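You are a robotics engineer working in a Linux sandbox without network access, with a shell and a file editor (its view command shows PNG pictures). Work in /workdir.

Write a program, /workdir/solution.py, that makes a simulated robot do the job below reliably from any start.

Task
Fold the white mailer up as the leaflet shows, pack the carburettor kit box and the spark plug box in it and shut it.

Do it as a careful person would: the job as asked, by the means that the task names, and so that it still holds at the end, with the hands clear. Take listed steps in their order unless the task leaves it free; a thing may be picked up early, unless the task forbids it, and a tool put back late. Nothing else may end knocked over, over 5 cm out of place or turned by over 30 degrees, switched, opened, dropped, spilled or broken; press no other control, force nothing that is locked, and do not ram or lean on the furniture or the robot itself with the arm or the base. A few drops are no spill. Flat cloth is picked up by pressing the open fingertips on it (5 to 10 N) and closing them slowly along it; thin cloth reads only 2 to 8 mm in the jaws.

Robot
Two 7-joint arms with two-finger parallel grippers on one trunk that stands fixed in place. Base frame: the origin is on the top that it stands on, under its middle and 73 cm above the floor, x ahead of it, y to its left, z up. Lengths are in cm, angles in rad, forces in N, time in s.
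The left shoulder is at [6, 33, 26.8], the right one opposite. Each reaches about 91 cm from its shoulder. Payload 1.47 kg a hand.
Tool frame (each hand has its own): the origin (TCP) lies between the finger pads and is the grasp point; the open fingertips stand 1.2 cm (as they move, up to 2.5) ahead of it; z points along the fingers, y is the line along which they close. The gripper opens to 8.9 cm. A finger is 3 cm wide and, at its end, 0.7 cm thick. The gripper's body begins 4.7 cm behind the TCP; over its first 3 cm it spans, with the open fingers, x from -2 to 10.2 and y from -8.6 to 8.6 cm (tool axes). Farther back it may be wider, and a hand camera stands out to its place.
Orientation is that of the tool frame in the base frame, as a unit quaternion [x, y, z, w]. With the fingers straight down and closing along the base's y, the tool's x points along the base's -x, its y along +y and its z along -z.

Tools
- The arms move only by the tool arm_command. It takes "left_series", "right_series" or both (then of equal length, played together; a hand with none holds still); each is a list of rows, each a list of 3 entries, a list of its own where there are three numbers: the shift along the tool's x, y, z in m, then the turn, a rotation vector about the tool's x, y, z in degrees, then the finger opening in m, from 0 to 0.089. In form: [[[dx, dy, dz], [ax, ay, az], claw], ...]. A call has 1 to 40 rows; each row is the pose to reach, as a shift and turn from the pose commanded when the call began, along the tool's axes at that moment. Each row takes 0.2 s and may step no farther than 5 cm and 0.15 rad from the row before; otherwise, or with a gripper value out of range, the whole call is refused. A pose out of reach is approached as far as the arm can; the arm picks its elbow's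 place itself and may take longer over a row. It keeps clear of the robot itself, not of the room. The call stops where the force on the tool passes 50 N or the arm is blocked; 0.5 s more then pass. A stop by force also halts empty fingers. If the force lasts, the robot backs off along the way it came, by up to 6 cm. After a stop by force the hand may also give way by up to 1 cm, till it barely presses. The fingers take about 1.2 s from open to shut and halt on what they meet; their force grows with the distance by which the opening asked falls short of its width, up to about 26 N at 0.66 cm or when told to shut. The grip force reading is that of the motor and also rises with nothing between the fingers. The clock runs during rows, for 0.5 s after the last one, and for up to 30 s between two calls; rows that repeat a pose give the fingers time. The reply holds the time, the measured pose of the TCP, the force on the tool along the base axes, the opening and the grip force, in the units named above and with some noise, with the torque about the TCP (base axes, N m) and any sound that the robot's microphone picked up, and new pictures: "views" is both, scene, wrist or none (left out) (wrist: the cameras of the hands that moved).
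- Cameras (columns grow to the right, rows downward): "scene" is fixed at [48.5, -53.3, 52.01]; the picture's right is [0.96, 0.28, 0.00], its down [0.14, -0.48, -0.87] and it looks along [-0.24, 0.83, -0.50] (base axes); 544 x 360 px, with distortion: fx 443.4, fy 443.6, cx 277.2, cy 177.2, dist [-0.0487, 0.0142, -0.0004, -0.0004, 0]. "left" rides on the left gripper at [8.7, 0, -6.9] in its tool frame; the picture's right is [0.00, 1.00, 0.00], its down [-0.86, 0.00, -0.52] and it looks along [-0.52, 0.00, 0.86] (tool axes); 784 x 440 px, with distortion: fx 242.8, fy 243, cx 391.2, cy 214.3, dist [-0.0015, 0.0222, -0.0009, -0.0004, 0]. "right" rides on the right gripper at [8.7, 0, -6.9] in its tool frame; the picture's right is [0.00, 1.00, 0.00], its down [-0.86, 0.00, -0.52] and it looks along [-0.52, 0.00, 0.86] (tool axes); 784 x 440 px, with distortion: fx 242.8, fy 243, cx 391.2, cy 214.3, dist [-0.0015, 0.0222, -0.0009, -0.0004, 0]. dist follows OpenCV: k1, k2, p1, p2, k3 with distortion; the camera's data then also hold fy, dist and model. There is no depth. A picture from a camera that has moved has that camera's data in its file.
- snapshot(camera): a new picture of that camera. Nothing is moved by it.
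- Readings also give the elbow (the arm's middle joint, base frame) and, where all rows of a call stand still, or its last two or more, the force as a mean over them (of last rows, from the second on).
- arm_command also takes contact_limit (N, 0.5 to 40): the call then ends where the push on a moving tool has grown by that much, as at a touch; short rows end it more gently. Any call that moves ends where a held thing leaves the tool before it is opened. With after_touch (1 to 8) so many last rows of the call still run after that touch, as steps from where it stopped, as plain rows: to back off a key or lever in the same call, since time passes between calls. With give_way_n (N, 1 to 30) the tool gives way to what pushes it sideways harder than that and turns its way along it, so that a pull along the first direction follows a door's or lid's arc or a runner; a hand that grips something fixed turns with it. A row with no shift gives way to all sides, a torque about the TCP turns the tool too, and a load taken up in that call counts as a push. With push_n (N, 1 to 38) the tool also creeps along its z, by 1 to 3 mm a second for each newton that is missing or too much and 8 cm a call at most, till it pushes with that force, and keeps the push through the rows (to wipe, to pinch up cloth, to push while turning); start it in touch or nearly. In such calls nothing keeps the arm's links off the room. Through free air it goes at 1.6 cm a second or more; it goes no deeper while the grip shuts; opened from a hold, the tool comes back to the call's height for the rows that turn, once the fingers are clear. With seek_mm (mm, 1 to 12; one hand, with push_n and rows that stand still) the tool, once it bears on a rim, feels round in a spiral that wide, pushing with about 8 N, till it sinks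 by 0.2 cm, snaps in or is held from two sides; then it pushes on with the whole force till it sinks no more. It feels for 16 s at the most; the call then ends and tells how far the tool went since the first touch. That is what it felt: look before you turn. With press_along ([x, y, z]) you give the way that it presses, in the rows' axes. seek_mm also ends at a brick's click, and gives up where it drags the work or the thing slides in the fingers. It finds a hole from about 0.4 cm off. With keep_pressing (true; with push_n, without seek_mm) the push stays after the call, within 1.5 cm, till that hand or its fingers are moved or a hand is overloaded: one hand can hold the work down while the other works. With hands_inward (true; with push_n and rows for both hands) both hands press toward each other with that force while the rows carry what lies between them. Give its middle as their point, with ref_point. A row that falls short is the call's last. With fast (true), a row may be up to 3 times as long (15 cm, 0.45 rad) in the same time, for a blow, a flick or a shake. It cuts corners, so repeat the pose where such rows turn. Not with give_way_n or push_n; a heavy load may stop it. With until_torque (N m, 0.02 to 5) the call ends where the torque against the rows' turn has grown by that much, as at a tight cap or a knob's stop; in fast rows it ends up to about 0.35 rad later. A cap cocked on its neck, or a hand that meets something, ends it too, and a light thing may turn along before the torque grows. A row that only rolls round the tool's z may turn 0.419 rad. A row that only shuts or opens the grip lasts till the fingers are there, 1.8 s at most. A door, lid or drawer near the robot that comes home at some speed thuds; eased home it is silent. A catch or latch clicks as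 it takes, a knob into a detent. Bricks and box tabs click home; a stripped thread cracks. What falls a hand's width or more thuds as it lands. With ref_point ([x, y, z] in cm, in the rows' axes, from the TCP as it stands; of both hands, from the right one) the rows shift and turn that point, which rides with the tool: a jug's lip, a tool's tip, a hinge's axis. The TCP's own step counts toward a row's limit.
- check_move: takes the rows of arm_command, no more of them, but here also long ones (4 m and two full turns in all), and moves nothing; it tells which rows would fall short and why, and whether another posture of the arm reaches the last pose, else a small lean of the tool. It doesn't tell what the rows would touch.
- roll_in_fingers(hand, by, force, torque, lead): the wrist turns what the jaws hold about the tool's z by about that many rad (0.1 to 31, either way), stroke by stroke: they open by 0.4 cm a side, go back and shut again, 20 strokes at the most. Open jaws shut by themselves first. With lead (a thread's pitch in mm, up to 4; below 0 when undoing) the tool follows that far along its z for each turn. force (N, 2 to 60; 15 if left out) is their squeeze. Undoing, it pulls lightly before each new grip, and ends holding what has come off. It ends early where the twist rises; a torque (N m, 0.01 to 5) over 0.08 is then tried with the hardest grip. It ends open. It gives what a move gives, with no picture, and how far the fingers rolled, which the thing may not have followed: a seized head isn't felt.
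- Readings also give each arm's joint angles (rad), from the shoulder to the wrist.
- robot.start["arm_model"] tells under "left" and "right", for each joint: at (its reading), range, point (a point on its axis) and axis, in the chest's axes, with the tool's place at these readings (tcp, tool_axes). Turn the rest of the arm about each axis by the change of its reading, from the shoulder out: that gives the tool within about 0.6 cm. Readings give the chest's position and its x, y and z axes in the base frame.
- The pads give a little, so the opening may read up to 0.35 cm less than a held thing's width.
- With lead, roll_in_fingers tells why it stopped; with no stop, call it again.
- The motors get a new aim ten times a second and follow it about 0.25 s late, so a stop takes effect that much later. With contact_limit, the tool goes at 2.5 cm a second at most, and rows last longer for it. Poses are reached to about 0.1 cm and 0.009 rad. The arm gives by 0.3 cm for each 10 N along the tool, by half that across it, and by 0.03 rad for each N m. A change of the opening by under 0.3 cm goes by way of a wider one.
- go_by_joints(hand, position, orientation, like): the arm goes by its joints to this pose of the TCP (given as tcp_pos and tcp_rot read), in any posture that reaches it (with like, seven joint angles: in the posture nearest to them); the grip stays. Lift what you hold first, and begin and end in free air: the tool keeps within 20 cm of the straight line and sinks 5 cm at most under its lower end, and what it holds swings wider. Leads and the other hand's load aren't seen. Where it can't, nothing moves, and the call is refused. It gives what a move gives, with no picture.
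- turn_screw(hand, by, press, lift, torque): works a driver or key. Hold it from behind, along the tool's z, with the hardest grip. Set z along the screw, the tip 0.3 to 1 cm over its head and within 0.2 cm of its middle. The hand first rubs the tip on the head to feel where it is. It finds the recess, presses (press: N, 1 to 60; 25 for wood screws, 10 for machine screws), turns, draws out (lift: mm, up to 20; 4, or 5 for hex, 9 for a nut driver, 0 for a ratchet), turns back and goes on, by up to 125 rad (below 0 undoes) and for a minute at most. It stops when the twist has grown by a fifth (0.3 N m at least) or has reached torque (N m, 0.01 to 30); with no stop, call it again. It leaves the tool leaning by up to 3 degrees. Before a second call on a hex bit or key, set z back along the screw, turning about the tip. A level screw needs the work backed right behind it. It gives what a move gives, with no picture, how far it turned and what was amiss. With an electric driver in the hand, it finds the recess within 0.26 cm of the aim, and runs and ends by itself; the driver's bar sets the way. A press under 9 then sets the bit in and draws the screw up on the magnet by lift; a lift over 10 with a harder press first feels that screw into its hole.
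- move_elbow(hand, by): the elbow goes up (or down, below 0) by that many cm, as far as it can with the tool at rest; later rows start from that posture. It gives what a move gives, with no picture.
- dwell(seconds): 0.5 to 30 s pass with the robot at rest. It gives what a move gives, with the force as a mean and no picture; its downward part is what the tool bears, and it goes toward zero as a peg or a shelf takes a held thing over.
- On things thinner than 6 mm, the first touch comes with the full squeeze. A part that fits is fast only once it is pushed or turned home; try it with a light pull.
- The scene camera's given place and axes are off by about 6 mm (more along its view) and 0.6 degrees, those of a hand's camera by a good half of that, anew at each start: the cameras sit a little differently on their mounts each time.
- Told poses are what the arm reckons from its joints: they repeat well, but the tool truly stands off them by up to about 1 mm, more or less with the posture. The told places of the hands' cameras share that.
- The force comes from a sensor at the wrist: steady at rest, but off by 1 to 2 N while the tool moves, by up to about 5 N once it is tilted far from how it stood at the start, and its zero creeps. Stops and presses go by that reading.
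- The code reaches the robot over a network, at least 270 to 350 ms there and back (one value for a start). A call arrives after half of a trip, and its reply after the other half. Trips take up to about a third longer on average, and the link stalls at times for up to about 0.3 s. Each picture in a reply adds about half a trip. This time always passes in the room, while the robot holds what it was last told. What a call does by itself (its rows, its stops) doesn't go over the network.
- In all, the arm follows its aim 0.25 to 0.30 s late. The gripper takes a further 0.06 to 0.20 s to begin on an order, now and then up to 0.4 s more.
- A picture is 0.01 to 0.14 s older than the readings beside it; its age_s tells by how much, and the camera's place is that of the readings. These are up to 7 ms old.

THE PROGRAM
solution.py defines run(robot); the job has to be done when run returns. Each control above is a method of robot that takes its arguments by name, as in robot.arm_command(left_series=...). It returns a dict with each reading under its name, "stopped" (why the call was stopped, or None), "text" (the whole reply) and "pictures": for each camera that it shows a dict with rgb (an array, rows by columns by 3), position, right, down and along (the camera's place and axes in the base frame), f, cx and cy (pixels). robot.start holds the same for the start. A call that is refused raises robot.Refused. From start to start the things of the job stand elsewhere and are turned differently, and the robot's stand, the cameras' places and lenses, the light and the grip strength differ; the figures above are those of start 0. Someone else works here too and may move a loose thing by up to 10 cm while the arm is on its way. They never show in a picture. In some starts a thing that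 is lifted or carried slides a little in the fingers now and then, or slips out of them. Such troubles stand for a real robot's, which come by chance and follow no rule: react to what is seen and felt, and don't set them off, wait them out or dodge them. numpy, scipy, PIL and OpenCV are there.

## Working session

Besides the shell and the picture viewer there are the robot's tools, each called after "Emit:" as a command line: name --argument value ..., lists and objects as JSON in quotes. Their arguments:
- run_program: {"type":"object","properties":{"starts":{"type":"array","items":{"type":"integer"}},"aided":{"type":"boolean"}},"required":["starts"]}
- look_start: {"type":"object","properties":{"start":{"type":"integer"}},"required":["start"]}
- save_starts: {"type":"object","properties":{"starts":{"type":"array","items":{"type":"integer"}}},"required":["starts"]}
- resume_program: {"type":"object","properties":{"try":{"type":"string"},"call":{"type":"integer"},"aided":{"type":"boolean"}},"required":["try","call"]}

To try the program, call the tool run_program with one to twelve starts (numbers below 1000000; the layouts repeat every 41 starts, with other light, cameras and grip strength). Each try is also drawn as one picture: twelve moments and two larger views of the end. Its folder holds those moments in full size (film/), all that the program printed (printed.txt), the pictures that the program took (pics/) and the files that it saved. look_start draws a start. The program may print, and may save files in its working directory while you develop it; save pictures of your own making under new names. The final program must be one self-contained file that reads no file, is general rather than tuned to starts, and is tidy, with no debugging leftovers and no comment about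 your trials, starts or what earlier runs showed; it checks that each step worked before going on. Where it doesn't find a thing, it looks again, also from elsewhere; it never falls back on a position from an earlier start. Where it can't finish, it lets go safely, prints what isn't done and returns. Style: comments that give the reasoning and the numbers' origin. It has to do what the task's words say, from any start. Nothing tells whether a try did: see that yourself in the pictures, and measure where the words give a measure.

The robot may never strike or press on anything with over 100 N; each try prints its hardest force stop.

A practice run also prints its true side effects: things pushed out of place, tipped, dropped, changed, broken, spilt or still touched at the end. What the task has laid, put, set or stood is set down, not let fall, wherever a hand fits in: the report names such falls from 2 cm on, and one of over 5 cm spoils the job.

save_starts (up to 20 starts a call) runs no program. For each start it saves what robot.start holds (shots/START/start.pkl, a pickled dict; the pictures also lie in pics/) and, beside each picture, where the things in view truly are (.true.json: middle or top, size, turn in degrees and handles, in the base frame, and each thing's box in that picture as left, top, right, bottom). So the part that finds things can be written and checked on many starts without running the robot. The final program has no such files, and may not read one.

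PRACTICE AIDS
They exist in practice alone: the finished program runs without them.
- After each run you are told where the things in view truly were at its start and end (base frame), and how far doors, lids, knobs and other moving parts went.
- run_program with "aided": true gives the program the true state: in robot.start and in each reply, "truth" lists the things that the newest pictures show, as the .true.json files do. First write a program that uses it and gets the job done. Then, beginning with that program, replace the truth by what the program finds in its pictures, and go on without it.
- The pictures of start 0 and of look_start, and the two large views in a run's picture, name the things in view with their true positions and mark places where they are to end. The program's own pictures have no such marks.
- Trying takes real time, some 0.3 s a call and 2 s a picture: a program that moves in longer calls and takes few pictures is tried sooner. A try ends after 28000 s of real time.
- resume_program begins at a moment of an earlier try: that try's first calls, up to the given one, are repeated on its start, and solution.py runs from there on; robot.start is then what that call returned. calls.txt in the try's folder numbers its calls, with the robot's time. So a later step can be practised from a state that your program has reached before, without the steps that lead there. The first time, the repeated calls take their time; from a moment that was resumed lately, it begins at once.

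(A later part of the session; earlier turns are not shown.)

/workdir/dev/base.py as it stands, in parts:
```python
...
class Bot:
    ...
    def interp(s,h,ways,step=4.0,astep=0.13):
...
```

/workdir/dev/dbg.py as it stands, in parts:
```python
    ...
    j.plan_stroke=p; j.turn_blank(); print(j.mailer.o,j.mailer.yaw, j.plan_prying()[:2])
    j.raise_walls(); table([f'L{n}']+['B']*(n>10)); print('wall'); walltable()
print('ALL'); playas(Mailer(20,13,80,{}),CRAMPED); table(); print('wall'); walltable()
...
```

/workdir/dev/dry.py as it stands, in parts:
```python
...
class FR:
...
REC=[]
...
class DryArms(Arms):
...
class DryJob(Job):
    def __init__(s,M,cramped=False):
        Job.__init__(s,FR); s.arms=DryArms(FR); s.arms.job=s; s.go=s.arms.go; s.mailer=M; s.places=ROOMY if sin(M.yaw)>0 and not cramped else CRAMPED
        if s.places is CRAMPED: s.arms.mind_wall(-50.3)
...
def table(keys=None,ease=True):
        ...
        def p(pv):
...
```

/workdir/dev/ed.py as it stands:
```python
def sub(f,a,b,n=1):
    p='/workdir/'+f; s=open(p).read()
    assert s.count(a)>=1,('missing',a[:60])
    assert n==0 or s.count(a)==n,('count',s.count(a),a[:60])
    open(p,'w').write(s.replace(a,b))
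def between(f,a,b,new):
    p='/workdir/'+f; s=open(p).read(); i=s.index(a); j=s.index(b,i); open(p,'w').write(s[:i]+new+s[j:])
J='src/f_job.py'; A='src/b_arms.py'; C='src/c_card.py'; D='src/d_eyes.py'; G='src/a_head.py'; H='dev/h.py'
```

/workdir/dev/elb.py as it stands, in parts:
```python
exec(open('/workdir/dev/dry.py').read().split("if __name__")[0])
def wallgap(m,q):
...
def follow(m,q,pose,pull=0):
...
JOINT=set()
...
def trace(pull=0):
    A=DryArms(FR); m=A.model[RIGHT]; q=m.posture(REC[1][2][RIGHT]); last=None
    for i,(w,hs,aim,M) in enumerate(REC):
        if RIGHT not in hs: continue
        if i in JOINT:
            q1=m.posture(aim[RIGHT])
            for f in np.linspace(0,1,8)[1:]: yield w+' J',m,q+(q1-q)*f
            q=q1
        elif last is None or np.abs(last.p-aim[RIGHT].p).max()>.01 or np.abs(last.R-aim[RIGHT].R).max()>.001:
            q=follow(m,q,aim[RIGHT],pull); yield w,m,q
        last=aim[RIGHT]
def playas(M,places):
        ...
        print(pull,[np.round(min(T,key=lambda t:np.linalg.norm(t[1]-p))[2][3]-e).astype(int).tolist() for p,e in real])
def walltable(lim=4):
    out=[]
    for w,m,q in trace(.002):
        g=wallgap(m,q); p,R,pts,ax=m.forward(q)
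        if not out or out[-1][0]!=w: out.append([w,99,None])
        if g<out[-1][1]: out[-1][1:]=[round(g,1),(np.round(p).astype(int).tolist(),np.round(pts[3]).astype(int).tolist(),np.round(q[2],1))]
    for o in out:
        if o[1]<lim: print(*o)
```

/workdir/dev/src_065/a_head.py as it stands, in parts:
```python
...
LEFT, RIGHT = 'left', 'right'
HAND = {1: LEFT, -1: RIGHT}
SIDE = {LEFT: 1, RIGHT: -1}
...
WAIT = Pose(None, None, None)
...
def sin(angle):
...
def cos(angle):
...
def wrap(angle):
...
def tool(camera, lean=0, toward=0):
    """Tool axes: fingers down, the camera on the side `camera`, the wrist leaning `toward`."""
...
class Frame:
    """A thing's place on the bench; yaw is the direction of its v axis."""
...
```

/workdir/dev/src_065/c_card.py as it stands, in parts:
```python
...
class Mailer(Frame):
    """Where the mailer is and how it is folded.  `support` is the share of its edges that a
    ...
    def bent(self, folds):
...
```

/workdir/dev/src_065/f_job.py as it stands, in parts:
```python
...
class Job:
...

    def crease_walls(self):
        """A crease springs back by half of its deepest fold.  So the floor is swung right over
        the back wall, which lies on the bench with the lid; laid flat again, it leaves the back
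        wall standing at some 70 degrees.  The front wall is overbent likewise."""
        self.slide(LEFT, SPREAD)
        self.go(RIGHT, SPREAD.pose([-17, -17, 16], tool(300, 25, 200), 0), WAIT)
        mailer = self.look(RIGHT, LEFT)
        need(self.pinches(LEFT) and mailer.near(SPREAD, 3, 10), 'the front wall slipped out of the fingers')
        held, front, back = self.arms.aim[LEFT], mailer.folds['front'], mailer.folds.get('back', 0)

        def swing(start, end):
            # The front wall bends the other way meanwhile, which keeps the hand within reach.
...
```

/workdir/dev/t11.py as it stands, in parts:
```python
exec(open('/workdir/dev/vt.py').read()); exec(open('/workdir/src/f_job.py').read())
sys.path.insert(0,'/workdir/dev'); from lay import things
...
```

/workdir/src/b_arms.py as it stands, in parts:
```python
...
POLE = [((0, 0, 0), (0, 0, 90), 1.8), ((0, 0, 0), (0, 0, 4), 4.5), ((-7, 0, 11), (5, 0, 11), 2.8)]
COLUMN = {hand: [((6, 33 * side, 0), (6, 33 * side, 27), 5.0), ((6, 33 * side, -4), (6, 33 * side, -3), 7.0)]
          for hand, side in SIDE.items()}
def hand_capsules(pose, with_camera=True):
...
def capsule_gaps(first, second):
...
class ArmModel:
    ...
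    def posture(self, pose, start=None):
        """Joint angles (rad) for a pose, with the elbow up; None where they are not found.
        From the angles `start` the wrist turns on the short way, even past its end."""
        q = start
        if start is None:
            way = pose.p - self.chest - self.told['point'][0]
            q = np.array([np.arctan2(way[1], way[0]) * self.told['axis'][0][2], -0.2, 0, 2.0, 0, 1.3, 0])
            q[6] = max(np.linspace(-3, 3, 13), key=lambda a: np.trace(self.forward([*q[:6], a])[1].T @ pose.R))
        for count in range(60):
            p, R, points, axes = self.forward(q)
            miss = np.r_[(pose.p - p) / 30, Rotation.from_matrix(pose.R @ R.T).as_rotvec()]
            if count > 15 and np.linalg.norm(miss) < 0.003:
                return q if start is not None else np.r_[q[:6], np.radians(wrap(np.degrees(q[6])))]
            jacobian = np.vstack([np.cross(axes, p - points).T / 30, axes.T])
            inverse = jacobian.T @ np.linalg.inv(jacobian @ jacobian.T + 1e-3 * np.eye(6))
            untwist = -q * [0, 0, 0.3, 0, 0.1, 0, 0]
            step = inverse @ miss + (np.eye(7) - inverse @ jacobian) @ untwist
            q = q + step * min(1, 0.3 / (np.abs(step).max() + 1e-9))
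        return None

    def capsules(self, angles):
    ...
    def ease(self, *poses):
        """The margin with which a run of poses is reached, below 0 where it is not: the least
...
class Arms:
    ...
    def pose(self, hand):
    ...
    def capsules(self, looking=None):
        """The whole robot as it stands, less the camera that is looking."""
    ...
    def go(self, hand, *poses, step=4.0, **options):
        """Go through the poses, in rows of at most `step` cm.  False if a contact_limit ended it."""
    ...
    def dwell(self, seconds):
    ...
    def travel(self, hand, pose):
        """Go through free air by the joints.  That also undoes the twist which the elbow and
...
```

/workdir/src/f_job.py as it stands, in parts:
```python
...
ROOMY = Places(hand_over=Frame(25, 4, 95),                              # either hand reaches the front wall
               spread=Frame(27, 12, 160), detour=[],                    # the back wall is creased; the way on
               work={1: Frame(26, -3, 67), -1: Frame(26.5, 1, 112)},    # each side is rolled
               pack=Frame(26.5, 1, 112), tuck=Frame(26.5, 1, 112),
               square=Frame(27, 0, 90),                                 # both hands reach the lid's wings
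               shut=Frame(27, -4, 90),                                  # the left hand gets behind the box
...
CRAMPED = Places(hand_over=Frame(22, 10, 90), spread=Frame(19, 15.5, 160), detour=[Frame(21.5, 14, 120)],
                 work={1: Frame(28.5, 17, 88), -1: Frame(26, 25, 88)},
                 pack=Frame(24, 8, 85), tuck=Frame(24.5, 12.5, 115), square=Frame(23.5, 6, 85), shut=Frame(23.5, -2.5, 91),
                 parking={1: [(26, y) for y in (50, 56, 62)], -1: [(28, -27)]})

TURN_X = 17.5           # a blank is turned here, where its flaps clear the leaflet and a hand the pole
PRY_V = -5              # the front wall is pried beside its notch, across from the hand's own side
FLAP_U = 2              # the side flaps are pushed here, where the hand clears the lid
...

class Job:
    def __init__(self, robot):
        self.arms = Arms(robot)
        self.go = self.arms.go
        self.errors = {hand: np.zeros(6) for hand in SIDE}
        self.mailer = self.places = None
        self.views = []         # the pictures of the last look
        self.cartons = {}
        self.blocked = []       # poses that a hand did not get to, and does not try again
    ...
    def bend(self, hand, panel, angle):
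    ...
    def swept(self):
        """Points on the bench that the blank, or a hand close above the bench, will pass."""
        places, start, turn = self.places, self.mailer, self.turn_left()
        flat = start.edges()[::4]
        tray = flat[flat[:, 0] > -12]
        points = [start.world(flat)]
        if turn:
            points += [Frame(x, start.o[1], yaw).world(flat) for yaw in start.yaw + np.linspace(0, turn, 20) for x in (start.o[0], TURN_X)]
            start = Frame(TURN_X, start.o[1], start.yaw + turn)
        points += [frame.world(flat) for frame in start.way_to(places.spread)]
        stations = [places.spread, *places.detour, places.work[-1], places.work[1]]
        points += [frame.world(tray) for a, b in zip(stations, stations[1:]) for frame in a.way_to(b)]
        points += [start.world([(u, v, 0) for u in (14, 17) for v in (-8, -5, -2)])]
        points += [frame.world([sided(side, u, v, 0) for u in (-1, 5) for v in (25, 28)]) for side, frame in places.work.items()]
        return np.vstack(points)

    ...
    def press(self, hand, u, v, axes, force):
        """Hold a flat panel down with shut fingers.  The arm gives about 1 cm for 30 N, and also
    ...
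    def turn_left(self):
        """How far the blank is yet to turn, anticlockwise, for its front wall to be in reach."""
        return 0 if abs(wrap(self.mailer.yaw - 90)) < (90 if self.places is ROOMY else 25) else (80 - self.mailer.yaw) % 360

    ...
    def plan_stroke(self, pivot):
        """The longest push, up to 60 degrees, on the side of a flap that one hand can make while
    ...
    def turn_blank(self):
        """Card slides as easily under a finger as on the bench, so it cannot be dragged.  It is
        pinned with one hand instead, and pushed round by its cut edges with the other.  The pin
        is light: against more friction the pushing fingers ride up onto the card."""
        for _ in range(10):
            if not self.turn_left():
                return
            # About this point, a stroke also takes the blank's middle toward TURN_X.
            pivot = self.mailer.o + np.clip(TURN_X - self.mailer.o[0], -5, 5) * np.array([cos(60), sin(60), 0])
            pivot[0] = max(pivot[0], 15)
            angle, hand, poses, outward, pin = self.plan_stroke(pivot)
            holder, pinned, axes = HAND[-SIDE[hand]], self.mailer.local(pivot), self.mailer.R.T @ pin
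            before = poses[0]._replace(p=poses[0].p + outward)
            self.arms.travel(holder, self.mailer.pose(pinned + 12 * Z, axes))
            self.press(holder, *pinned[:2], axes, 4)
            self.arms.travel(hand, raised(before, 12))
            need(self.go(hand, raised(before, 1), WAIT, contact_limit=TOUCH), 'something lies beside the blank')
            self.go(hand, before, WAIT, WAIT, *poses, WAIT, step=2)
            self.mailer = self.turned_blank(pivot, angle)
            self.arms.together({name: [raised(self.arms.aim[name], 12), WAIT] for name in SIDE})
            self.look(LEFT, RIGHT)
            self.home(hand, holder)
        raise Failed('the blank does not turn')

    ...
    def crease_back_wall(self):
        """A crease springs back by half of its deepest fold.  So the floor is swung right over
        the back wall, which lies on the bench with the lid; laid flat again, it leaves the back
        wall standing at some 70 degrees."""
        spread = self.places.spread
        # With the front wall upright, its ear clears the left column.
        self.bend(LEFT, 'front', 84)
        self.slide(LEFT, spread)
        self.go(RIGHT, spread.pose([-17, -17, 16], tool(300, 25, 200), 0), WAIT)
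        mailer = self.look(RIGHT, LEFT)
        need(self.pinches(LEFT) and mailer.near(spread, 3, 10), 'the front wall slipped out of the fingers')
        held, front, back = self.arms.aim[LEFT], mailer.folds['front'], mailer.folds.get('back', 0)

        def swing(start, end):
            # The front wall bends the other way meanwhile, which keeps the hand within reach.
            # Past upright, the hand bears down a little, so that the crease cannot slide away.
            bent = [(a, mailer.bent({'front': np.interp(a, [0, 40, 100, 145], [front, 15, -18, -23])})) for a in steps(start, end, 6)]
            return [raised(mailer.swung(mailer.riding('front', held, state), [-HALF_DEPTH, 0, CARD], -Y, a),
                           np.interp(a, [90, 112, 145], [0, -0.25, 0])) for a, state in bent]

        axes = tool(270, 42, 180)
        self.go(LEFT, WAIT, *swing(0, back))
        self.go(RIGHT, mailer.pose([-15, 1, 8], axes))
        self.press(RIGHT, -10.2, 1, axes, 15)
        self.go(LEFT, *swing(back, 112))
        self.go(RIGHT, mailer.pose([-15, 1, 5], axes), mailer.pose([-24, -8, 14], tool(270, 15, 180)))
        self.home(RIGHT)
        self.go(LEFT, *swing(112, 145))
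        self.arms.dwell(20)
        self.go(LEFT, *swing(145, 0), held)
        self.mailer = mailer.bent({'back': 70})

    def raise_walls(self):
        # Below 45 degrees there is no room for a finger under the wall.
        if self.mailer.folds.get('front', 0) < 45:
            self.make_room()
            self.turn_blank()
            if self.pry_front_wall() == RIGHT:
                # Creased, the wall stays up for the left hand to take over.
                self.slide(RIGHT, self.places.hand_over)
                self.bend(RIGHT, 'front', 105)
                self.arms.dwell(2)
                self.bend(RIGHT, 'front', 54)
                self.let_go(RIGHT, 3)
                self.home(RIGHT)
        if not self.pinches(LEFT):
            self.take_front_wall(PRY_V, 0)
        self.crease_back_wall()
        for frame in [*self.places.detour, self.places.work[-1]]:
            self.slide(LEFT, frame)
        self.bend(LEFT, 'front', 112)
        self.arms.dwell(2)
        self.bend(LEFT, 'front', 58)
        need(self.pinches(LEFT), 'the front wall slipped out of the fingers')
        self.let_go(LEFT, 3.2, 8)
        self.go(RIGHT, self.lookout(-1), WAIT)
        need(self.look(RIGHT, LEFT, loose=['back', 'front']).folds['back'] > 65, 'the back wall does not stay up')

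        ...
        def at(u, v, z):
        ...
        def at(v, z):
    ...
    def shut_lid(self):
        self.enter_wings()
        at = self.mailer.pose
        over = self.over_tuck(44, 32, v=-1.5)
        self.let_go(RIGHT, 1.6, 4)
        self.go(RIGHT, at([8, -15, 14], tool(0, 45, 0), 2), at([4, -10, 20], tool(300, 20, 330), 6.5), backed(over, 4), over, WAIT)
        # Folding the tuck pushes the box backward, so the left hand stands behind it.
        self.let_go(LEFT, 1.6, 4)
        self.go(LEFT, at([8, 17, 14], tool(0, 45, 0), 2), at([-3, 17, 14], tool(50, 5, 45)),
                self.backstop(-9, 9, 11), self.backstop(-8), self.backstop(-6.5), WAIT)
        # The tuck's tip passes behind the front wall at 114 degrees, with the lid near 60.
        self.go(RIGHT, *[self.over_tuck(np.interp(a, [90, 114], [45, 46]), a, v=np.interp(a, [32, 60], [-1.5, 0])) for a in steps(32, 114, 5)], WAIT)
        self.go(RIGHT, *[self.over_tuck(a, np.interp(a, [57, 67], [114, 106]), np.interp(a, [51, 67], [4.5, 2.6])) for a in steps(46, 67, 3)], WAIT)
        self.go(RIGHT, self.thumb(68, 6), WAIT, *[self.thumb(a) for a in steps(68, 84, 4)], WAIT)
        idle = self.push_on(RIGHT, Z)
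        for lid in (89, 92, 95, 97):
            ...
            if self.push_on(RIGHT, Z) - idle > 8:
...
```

```bash
cd /workdir/dev; cat > e1.py <<'E'
from ed import *
sub(J,"(90 if self.places is ROOMY else 25)","(90 if self.places is ROOMY else 35)")
sub(A,"            untwist = -q * [0, 0, 0.3, 0, 0.1, 0, 0]\n","""            untwist = -q * [0, 0, 0.3, 0, 0.1, 0, 0]
            housing = points[3] - 7.5 * axes[3]
            untwist[:3] += 0.003 * max(0, self.wall + 16 - housing[1]) * np.cross(axes[:3], housing - points[:3])[:, 1]
""")
sub(J,"self.go(RIGHT, spread.pose([-17, -17, 16], tool(300, 25, 200), 0), WAIT)","self.arms.travel(RIGHT, spread.pose([-17, -17, 16], tool(300, 25, 200), 0))")
E
python e1.py; time python dbg.py
```

```text
10 [16.  1.  0.] 60 left [ 35. -12.   2.] [37. 10.  2.] [ 0.17 -0.3  -0.94] 1.2 s
10 [18. -1.  0.] 60 right [ 34. -14.   2.] [36.  7.  2.] [ 0.17  0.3  -0.94] 9.2 s
10 [18. -1.  0.] 40 left [36.  7.  2.] [27. 17.  2.] [ 0.17 -0.3  -0.94] 0.7 s
[17.5 -1.2  0. ] 80.0 (np.float64(0.16119530821163064), 1)
home L10m=0.4
turn_blank L10m=0.4
press<turn_blank L10m=0.4
turn_blank L10m=0.4
pry_front_wall<raise_walls er=0.5
press<pry_front_wall<raise_walls er=-0.3
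pry_front_wall<raise_walls er=-0.3
crease_back_wall<raise_walls L10m=0.0 er=-0.6
press<crease_back_wall<raise_walls er=-0.7 L10m=0.0
crease_back_wall<raise_walls L10m=0.0 er=-0.7
home<crease_back_wall<raise_walls L10m=0.0
crease_back_wall<raise_walls L10m=0.0
raise_walls L10m=0.2 pole=0.8 el=-0.5
wall
turn_blank J 2.5 ([33, -15, 14], [1, -36, 56], np.float64(0.0))
turn_blank 3.9 ([33, -15, 11], [4, -35, 56], np.float64(0.0))
pry_front_wall<raise_walls J -9.8 ([14, -7, 14], [0, -52, 49], np.float64(-0.1))
press<pry_front_wall<raise_walls -6.4 ([14, -7, 11], [2, -49, 52], np.float64(-0.1))
pry_front_wall<raise_walls -9.5 ([14, -7, 15], [-2, -52, 48], np.float64(0.1))
home<pry_front_wall<raise_walls J -7.0 ([18, -6, 17], [-3, -48, 51], np.float64(0.1))
crease_back_wall<raise_walls J -2.8 ([29, -7, 18], [-1, -42, 54], np.float64(-0.1))
crease_back_wall<raise_walls -4.0 ([24, -5, 15], [-2, -45, 53], np.float64(-0.0))
crease_back_wall<raise_walls 2.7 ([18, -10, 16], [20, -43, 51], np.float64(-0.8))
home<crease_back_wall<raise_walls J -1.2 ([36, 3, 31], [11, -44, 54], np.float64(-0.6))
raise_walls 2.0 ([30, -3, 18], [0, -38, 56], np.float64(0.1))
23 [15. 19.  0.] 60 left [34. 10.  2.] [33. 31.  2.] [ 0.17  0.3  -0.94] 1.2 s
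23 [17. 14.  0.] 60 left [32. -1.  2.] [37. 20.  2.] [ 0.17  0.3  -0.94] 1.0 s
23 [18. 13.  0.] 25 left [37. 20.  2.] [32. 27.  2.] [ 0.17  0.3  -0.94] 8.2 s
[17.5        12.58852633  0.        ] 63.2 (np.float64(0.09059110993642028), -1)
crease_back_wall<raise_walls L23m=-0.7 er=-0.6
press<crease_back_wall<raise_walls er=-0.7 L23m=-0.5
crease_back_wall<raise_walls L23m=-0.5 er=-0.7
home<crease_back_wall<raise_walls L23m=-0.5
crease_back_wall<raise_walls L23m=-0.5
raise_walls L23m=-0.8 pole=0.8 el=-0.5
wall
crease_back_wall<raise_walls J -2.8 ([29, -7, 18], [-1, -42, 54], np.float64(-0.1))
crease_back_wall<raise_walls -4.0 ([24, -5, 15], [-2, -45, 53], np.float64(-0.0))
crease_back_wall<raise_walls 2.7 ([18, -10, 16], [20, -43, 51], np.float64(-0.8))
home<crease_back_wall<raise_walls J -1.2 ([36, 3, 31], [11, -44, 54], np.float64(-0.6))
raise_walls 2.0 ([30, -3, 18], [0, -38, 56], np.float64(0.1))
38 [16. 17.  0.] 60 right [19. -5.  2.] [37.  8.  2.] [-0.34  0.   -0.94] 4.4 s
38 [18. 15.  0.] 60 left [37.  8.  2.] [33. 28.  2.] [ 0.17  0.3  -0.94] 1.0 s
[17.5 14.7  0. ] 59.0 (np.float64(0.04109237346867252), 1)
home L38m=1.0
turn_blank L38m=1.0
press<turn_blank L38m=1.0
turn_blank L38m=1.0
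pry_front_wall<raise_walls er=0.4
pry_front_wall<raise_walls er=0.4
crease_back_wall<raise_walls L38m=0.2 pole=1.2 er=-0.6
press<crease_back_wall<raise_walls er=-0.7 L38m=0.2
crease_back_wall<raise_walls L38m=0.2 er=-0.7
home<crease_back_wall<raise_walls L38m=0.2
crease_back_wall<raise_walls L38m=0.2
raise_walls L38m=-0.1 pole=0.8 el=-0.5
wall
turn_blank J 0.5 ([18, -6, 14], [2, -41, 55], np.float64(0.0))
turn_blank 2.9 ([18, -6, 11], [3, -39, 56], np.float64(0.0))
crease_back_wall<raise_walls J -2.8 ([29, -7, 18], [-1, -42, 54], np.float64(-0.1))
crease_back_wall<raise_walls -4.0 ([24, -5, 15], [-2, -45, 53], np.float64(-0.0))
crease_back_wall<raise_walls 2.7 ([18, -10, 16], [20, -43, 51], np.float64(-0.8))
home<crease_back_wall<raise_walls J -1.2 ([36, 3, 31], [11, -44, 54], np.float64(-0.6))
raise_walls 2.0 ([30, -3, 18], [0, -38, 56], np.float64(0.1))
ALL
crease_back_wall<raise_walls L10m=0.0 L23m=-0.5 L38m=0.1 er=-0.6
press<crease_back_wall<raise_walls er=-0.7 L10m=0.0 L23m=-0.5 L38m=0.2
crease_back_wall<raise_walls L10m=0.0 L23m=-0.5 L38m=0.2 er=-0.7
home<crease_back_wall<raise_walls L10m=0.0 L23m=-0.5 L38m=0.2
crease_back_wall<raise_walls L10m=0.0 L23m=-0.5 L38m=0.2
raise_walls L10m=0.2 L23m=-0.8 L38m=-0.1 pole=0.8 el=-0.5
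fold_ears<clasp_ears<first_side er=-0.0
let_go<shut_lid L23l=1.2
wall
crease_back_wall<raise_walls J -2.8 ([29, -7, 18], [-1, -42, 54], np.float64(-0.1))
crease_back_wall<raise_walls -4.0 ([24, -5, 15], [-2, -45, 53], np.float64(-0.0))
crease_back_wall<raise_walls 2.7 ([18, -10, 16], [20, -43, 51], np.float64(-0.8))
home<crease_back_wall<raise_walls J -1.2 ([36, 3, 31], [11, -44, 54], np.float64(-0.6))
raise_walls 2.0 ([30, -3, 18], [0, -38, 56], np.float64(0.1))
first_side 2.3 ([22, 0, 18], [-2, -39, 55], np.float64(0.3))
second_side 2.2 ([22, 1, 17], [0, -39, 55], np.float64(0.2))
take_hold<enter_wings<shut_lid 1.0 ([19, -7, 22], [-10, -39, 51], np.float64(0.4))
carry_by_wings<enter_wings<shut_lid 3.2 ([19, -6, 15], [-6, -37, 54], np.float64(0.5))
shut_lid -0.8 ([25, -7, 19], [-14, -41, 48], np.float64(0.5))
ROOMY
crease_back_wall<raise_walls er=-0.6
press<crease_back_wall<raise_walls er=0.2
crease_back_wall<raise_walls er=-0.7
real	1m10.434s
user	1m10.520s
sys	0m0.075s
```

```bash
cd /workdir/dev; cat > e1.py <<'E'
from ed import *
sub(J,"TURN_X = 17.5           # a blank is turned here, where its flaps clear the leaflet and a hand the pole\n","")
sub(J,"""            # About this point, a stroke also takes the blank's middle toward TURN_X.
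            pivot = self.mailer.o + np.clip(TURN_X - self.mailer.o[0], -5, 5) * np.array([cos(60), sin(60), 0])
""","""            # Turned about this point, the blank also moves out from the pole, as far as its flap
            # lets it, which sweeps past the leaflet at a yaw of 12 degrees.
            outward = np.interp(wrap(self.mailer.yaw), [-60, 0], [17, 21]) - self.mailer.o[0]
            pivot = self.mailer.o + np.clip(outward, -5, 5) * np.array([cos(60), sin(60), 0])
""")
sub(J,"angle, hand, poses, outward, pin = self.plan_stroke(pivot)","angle, hand, poses, off_edge, pin = self.plan_stroke(pivot)")
sub(J,"before = poses[0]._replace(p=poses[0].p + outward)","before = poses[0]._replace(p=poses[0].p + off_edge)")
sub(J,"for x in (start.o[0], TURN_X)]","for x in (start.o[0], 19)]")
sub(J,"start = Frame(TURN_X, start.o[1], start.yaw + turn)","start = Frame(21, start.o[1], start.yaw + turn)")
sub(J,"(90 if self.places is ROOMY else 35)","(90 if self.places is ROOMY else 30)")
sub('dev/dry.py',"s.arms.job=s;","s.arms.job=s; JOB[:]=[s];")
sub('dev/dry.py',"REC=[]","REC=[]; JOB=[]")
sub('dev/elb.py',"A=DryArms(FR); m=A.model[RIGHT]","m=JOB[0].arms.model[RIGHT]")
sub('dev/elb.py',"def walltable(lim=4)","def walltable(lim=3)")
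sub('dev/dbg.py',"table([f'L{n}']+['B']*(n>10)); ","")
E
python e1.py; time python dbg.py
```

```text
10 [16.  1.  0.] 60 left [ 35. -12.   2.] [36. 10.  2.] [ 0.17 -0.3  -0.94] 1.4 s
10 [18.  1.  0.] 50 right [ 33. -13.   2.] [39.  4.  2.] [-0.17 -0.3  -0.94] 22.8 s
10 [20.  0.  0.] 50 left [39.  4.  2.] [29. 17.  2.] [ 0.17 -0.3  -0.94] 1.1 s
[20.7228065  -1.52570337  0.        ] 80.0 (np.float64(0.1781196835855967), 1)
wall
pry_front_wall<raise_walls 2.2 ([17, -7, 15], [-18, -39, 43], np.float64(0.8))
home<pry_front_wall<raise_walls J 2.8 ([18, -5, 18], [-16, -38, 47], np.float64(0.7))
crease_back_wall<raise_walls -7.2 ([17, -8, 14], [-9, -49, 47], np.float64(0.4))
home<crease_back_wall<raise_walls J -4.6 ([20, -9, 19], [-10, -45, 49], np.float64(0.3))
23 [15. 19.  0.] 60 left [34. 10.  2.] [33. 31.  2.] [ 0.17  0.3  -0.94] 1.6 s
23 [18. 16.  0.] 60 right [32. -1.  2.] [39. 20.  2.] [ 0.17  0.3  -0.94] 9.6 s
23 [20. 14.  0.] 34 left [39. 20.  2.] [32. 29.  2.] [ 0.34 -0.   -0.94] 7.0 s
[20.35875943 12.39492439  0.        ] 71.6 (np.float64(0.2079019118695828), 1)
wall
crease_back_wall<raise_walls -7.2 ([17, -8, 14], [-9, -49, 47], np.float64(0.4))
home<crease_back_wall<raise_walls J -4.6 ([20, -9, 19], [-10, -45, 49], np.float64(0.3))
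38 [16. 16.  0.] 60 right [19. -5.  2.] [36.  8.  2.] [-0.34  0.   -0.94] 3.0 s
38 [19. 18.  0.] 60 left [36.  8.  2.] [36. 28.  2.] [ 0.17  0.3  -0.94] 0.7 s
38 [21. 15.  0.] 14 left [36. 28.  2.] [33. 32.  2.] [-0.34  0.   -0.94] 5.4 s
[20.94829084 14.69365091  0.        ] 73.0 (np.float64(0.15237146808093796), 1)
wall
turn_blank J 2.9 ([19, -6, 14], [-3, -39, 55], np.float64(0.4))
crease_back_wall<raise_walls -7.2 ([17, -8, 14], [-9, -49, 47], np.float64(0.4))
home<crease_back_wall<raise_walls J -4.6 ([20, -9, 19], [-10, -45, 49], np.float64(0.3))
ALL
crease_back_wall<raise_walls L10m=0.0 L23m=-0.5 L38m=0.1 er=-0.6
press<crease_back_wall<raise_walls er=-0.7 L10m=0.0 L23m=-0.5 L38m=0.2
crease_back_wall<raise_walls L10m=0.0 L23m=-0.5 L38m=0.2 er=-0.7
home<crease_back_wall<raise_walls L10m=0.0 L23m=-0.5 L38m=0.2
crease_back_wall<raise_walls L10m=0.0 L23m=-0.5 L38m=0.2
raise_walls L10m=0.2 L23m=-0.8 L38m=-0.1 pole=0.8 el=-0.5
fold_ears<clasp_ears<first_side er=-0.0
let_go<shut_lid L23l=1.2
wall
crease_back_wall<raise_walls -7.2 ([17, -8, 14], [-9, -49, 47], np.float64(0.4))
home<crease_back_wall<raise_walls J -4.6 ([20, -9, 19], [-10, -45, 49], np.float64(0.3))
take_hold<enter_wings<shut_lid 2.7 ([19, -7, 22], [-12, -37, 50], np.float64(0.5))
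shut_lid 0.7 ([25, -7, 19], [-15, -40, 47], np.float64(0.6))
ROOMY
crease_back_wall<raise_walls er=-0.6
press<crease_back_wall<raise_walls er=0.2
crease_back_wall<raise_walls er=-0.7
real	1m12.930s
user	1m13.028s
sys	0m0.068s
```

```bash
cd /workdir/dev; cat > dbg2.py <<'E'
from elb import *
src=open('/workdir/src/f_job.py').read()
old="mailer.pose([-24, -8, 14], tool(270, 15, 180)))"
olds="at([4, -10, 20], tool(300, 20, 330), 6.5)"
import elb,types
def variant(a,b,places):
    ns=elb.__dict__; s=src.replace(old,a).replace(olds,b); s=s[s.index('class Job'):]
    tmp=dict(ns); exec(s,tmp)
    for f in('crease_back_wall','shut_lid'): setattr(Job,f,types.FunctionType(getattr(tmp['Job'],f).__code__,ns))
    playas(Mailer(20,13,80,{}),places); walltable() if places is CRAMPED else 0
    A=JOB[0].arms
    R=[aim for w,hs,aim,M in REC if w.startswith('crease_back') and hs==(RIGHT,)]
    R=R[[i for i,a_ in enumerate(R) if a_[LEFT].p[2]>9][0]+0:]; R=[r for r in R if np.allclose(r[LEFT].p,R[-1][LEFT].p)]
    print('  hands',[round(float(capsule_gaps(hand_capsules(r[LEFT]),hand_capsules(r[RIGHT])).min()),1) for r in R],'ease',[round(float(A.model[RIGHT].ease(r[RIGHT])),2) for r in R])
for a,b in((old,olds),("mailer.pose([-21, -8, 7], tool(270, 28, 180)), mailer.pose([-23, -20, 13], tool(280, 10, 180)))","at([7, -8, 20], tool(300, 20, 330), 6.5)"),
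          ("mailer.pose([-23, -18, 13], tool(280, 12, 180)))","at([8, -8, 19], tool(300, 20, 350), 6.5)")):
    print(a,b); variant(a,b,CRAMPED); variant(a,b,ROOMY)
E
time python dbg2.py
```

```text
mailer.pose([-24, -8, 14], tool(270, 15, 180))) at([4, -10, 20], tool(300, 20, 330), 6.5)
crease_back_wall<raise_walls<variant -7.2 ([17, -8, 14], [-9, -49, 47], np.float64(0.4))
home<crease_back_wall<raise_walls J -4.6 ([20, -9, 19], [-10, -45, 49], np.float64(0.3))
take_hold<enter_wings<shut_lid 2.7 ([19, -7, 22], [-12, -37, 50], np.float64(0.5))
shut_lid<variant 0.7 ([25, -7, 19], [-15, -40, 47], np.float64(0.6))
  hands [4.8, 5.3, 3.7, 2.6, 3.6, 5.4] ease [-0.02, 0.02, -0.06, -1.0, 0.11, 0.21]
  hands [4.8, 5.3, 3.7, 2.6, 3.6, 5.4] ease [0.09, -0.01, -0.07, -0.03, 0.06, 0.19]
mailer.pose([-21, -8, 7], tool(270, 28, 180)), mailer.pose([-23, -20, 13], tool(280, 10, 180))) at([7, -8, 20], tool(300, 20, 330), 6.5)
crease_back_wall<raise_walls<variant 1.2 ([22, -9, 11], [-11, -40, 50], np.float64(0.6))
take_hold<enter_wings<shut_lid 2.7 ([19, -7, 22], [-12, -37, 50], np.float64(0.5))
shut_lid<variant 0.1 ([24, -6, 19], [-15, -41, 46], np.float64(0.7))
  hands [4.8, 5.3, 4.2, 4.0, 5.3, 6.2, 7.8, 7.8, 8.4] ease [-0.02, 0.02, -0.06, -0.1, -0.19, 0.03, 0.15, 0.25, 0.35]
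  hands [4.8, 5.3, 4.2, 4.0, 5.3, 6.2, 7.8, 7.8, 8.4] ease [0.09, -0.01, -0.03, -0.05, 0.0, 0.12, 0.24, 0.36, 0.49]
mailer.pose([-23, -18, 13], tool(280, 12, 180))) at([8, -8, 19], tool(300, 20, 350), 6.5)
crease_back_wall<raise_walls<variant 2.6 ([23, -8, 13], [-12, -38, 50], np.float64(0.6))
take_hold<enter_wings<shut_lid 2.7 ([19, -7, 22], [-12, -37, 50], np.float64(0.5))
shut_lid<variant -0.9 ([24, -6, 19], [-14, -42, 47], np.float64(0.7))
  hands [4.8, 5.3, 3.2, 2.1, 2.9, 5.3, 7.0, 7.8] ease [-0.02, 0.02, -0.05, -0.03, -0.15, 0.14, 0.22, 0.3]
  hands [4.8, 5.3, 3.2, 2.1, 2.9, 5.3, 7.0, 7.8] ease [0.09, -0.01, -0.03, 0.01, 0.09, 0.19, 0.31, 0.42]
real	0m10.297s
user	0m10.428s
sys	0m0.052s
```

```bash
cd /workdir/dev; cat > e1.py <<'E'
from ed import *
sub(J,"mailer.pose([-24, -8, 14], tool(270, 15, 180)))","mailer.pose([-23, -18, 13], tool(280, 12, 180)))")
E
python e1.py; cat > dbg2.py <<'E'
from elb import *
import elb
def comps(h):
    m=JOB[0].arms.model[h]; q=None; last=None; out=[]
    for i,(w,hs,aim,M) in enumerate(REC):
        if h not in hs: continue
        pose=aim[h]
        if i in JOINT or q is None: q=m.posture(pose)
        elif np.abs(last.p-pose.p).max()>.01 or np.abs(last.R-pose.R).max()>.001: q=follow(m,q,pose,.002)
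        else: continue
        last=pose; lim=np.minimum(q-m.limits[:,0],m.limits[:,1]-q)
        c={'j%d'%(lim.argmin()+1):lim.min()*10,'link':capsule_gaps(m.capsules(q),POLE+COLUMN[HAND[-SIDE[h]]]).min()-2,'pole':capsule_gaps(hand_capsules(pose),POLE).min(),'col':capsule_gaps(hand_capsules(pose),COLUMN[LEFT]+COLUMN[RIGHT]).min()-3}
        if h==RIGHT and m.wall>-99: c['wall']=wallgap(m,q)-1
        if not out or out[-1][0]!=w: out.append((w,{}))
        for k,v in c.items():
            if v<1 and v<out[-1][1].get(k,(9,))[0]: out[-1][1][k]=(round(float(v),1),np.round(pose.p).astype(int).tolist())
    for w,o in out:
        if o: print('  ',h[0],w.split('<')[0],o)
if __name__=='__main__':
  for kw in ({},dict(shut=Frame(23.5,0,91),spread=Frame(19,16.3,160)),dict(shut=Frame(24.5,0,85),spread=Frame(19.5,15.5,155))):
    print({k:(*v.o[:2],v.yaw) for k,v in kw.items()}); elb.CRAMPED=P=elb.CRAMPED._replace(**kw); playas(Mailer(20,13,80,{}),P); comps(LEFT); comps(RIGHT); table(ease=False)
  print('ROOMY'); playas(Mailer(22,10,90,{}),ROOMY); comps(LEFT); comps(RIGHT)
E
time python dbg2.py
```

```text
{}
   l crease_back_wall {'j4': (1.0, [26, 19, 6])}
   l raise_walls {'j4': (-0.6, [29, 20, 5])}
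   l shut_lid {'link': (-1.1, [15, -2, 7])}
   r press {'link': (-0.9, [14, 5, 3]), 'pole': (-0.7, [14, 5, 3])}
   r crease_back_wall {'pole': (-0.2, [13, 2, 5]), 'j4': (0.9, [20, -6, 11])}
   r shut_lid {'wall': (-0.3, [25, -7, 19])}
crease_back_wall<raise_walls L10m=0.0 L23m=-0.5 L38m=0.1
press<crease_back_wall<raise_walls L10m=0.0 L23m=-0.5 L38m=0.2
crease_back_wall<raise_walls L10m=0.0 L23m=-0.5 L38m=0.2
home<crease_back_wall<raise_walls L10m=0.0 L23m=-0.5 L38m=0.2
crease_back_wall<raise_walls L10m=0.0 L23m=-0.5 L38m=0.2
raise_walls L10m=0.2 L23m=-0.8 L38m=-0.1 pole=0.8
let_go<shut_lid L23l=1.2
{'shut': (np.float64(23.5), np.float64(0.0), 91), 'spread': (np.float64(19.0), np.float64(16.3), 160)}
   l crease_back_wall {'j4': (0.9, [26, 20, 5])}
   l raise_walls {'j4': (-0.6, [29, 20, 5])}
   l shut_lid {'link': (0.9, [15, 0, 7])}
   r press {'pole': (-1.0, [14, 6, 3]), 'link': (-2.1, [14, 6, 3])}
   r crease_back_wall {'link': (0.1, [13, 3, 5]), 'pole': (-0.6, [13, 3, 5])}
   r shut_lid {'wall': (0.9, [25, -6, 20])}
crease_back_wall<raise_walls L10m=-0.0 L23m=-0.4 L38m=0.2 pole=1.0
press<crease_back_wall<raise_walls L10m=-0.0 L23m=-0.4 L38m=0.3
crease_back_wall<raise_walls L10m=-0.0 L23m=-0.4 L38m=0.3
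home<crease_back_wall<raise_walls L10m=-0.0 L23m=-0.4 L38m=0.3
crease_back_wall<raise_walls L10m=-0.0 L23m=-0.4 L38m=0.3
raise_walls L10m=0.2 L23m=-0.7 L38m=-0.1 pole=0.8
let_go<shut_lid L38r=0.5
{'shut': (np.float64(24.5), np.float64(0.0), 85), 'spread': (np.float64(19.5), np.float64(15.5), 155)}
   l raise_walls {'j4': (-0.6, [29, 20, 5])}
   l shut_lid {'j4': (0.8, [16, 10, 13])}
   r press {'pole': (-2.0, [14, 5, 3]), 'link': (-0.5, [14, 5, 3])}
   r crease_back_wall {'pole': (-1.5, [13, 3, 5]), 'j4': (0.7, [19, -6, 11])}
crease_back_wall<raise_walls L10m=0.1 L23m=-0.9 L38m=-0.2
press<crease_back_wall<raise_walls L10m=0.1 L23m=-0.9 L38m=-0.2
crease_back_wall<raise_walls L10m=0.1 L23m=-0.9 L38m=-0.2
home<crease_back_wall<raise_walls L10m=0.1 L23m=-0.9 L38m=-0.2
crease_back_wall<raise_walls L10m=0.1 L23m=-0.9 L38m=-0.2
raise_walls L10m=0.4 L23m=-0.9 L38m=-0.2 pole=0.8
let_go<shut_lid L23l=-0.2 L38l=0.5
shut_lid L23l=0.4 L38l=1.1
ROOMY
   l shut_lid {'link': (-0.4, [19, -3, 7])}
   r press {'j5': (0.4, [22, 1, 3])}
real	0m15.705s
user	0m15.804s
sys	0m0.080s
```

```bash
cd /workdir/dev; cat > e1.py <<'E'
from ed import *
sub(J,"        self.bend(LEFT, 'front', 112)\n        self.arms.dwell(2)\n        self.bend(LEFT, 'front', 58)\n","        self.bend(LEFT, 'front', 58)\n")
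sub(J,"        self.mailer = mailer.bent({'back': 70})\n","        self.mailer = mailer.bent({'back': 70})\n        self.bend(LEFT, 'front', 112)\n        self.arms.dwell(2)\n        self.bend(LEFT, 'front', 84)\n")
sub(J,"crease_back_wall","crease_walls",0)
sub(J,'wall standing at some 70 degrees."""','wall standing at some 70 degrees.  The front wall is overbent likewise."""')
sub(J,"shut=Frame(23.5, -2.5, 91)","shut=Frame(23.5, 0, 91)")
sub(J,"mailer.pose([-15, 1, 8], axes)","mailer.pose([-15, -1, 8], axes)")
sub(J,"self.press(RIGHT, -10.2, 1, axes, 15)","self.press(RIGHT, -10.2, -1, axes, 15)")
sub(J,"mailer.pose([-15, 1, 5], axes)","mailer.pose([-15, -1, 5], axes)")
E
python e1.py; cat > dbg3.py <<'E'
from dbg2 import *
for P,M in((CRAMPED,Mailer(20,13,80,{})),(ROOMY,Mailer(22,10,90,{}))):
    playas(M,P); comps(LEFT); comps(RIGHT)
    R=[aim for w,hs,aim,M in REC if 'crease_walls' in w]
    print('hands',min(round(float(capsule_gaps(hand_capsules(r[LEFT]),hand_capsules(r[RIGHT])).min()),1) for r in R))
E
time python dbg3.py;  python mk.py survey shut_lid - v
```

```text
   l crease_walls {'j4': (1.0, [26, 19, 6])}
   l shut_lid {'link': (0.9, [15, 0, 7])}
   r press {'link': (-0.4, [16, 4, 3])}
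   r crease_walls {'j4': (1.0, [21, -7, 11])}
   r shut_lid {'wall': (0.9, [25, -6, 20])}
hands 2.3
   l shut_lid {'link': (-0.4, [19, -3, 7])}
hands 2.3
real	0m5.074s
user	0m5.232s
sys	0m0.036s
```

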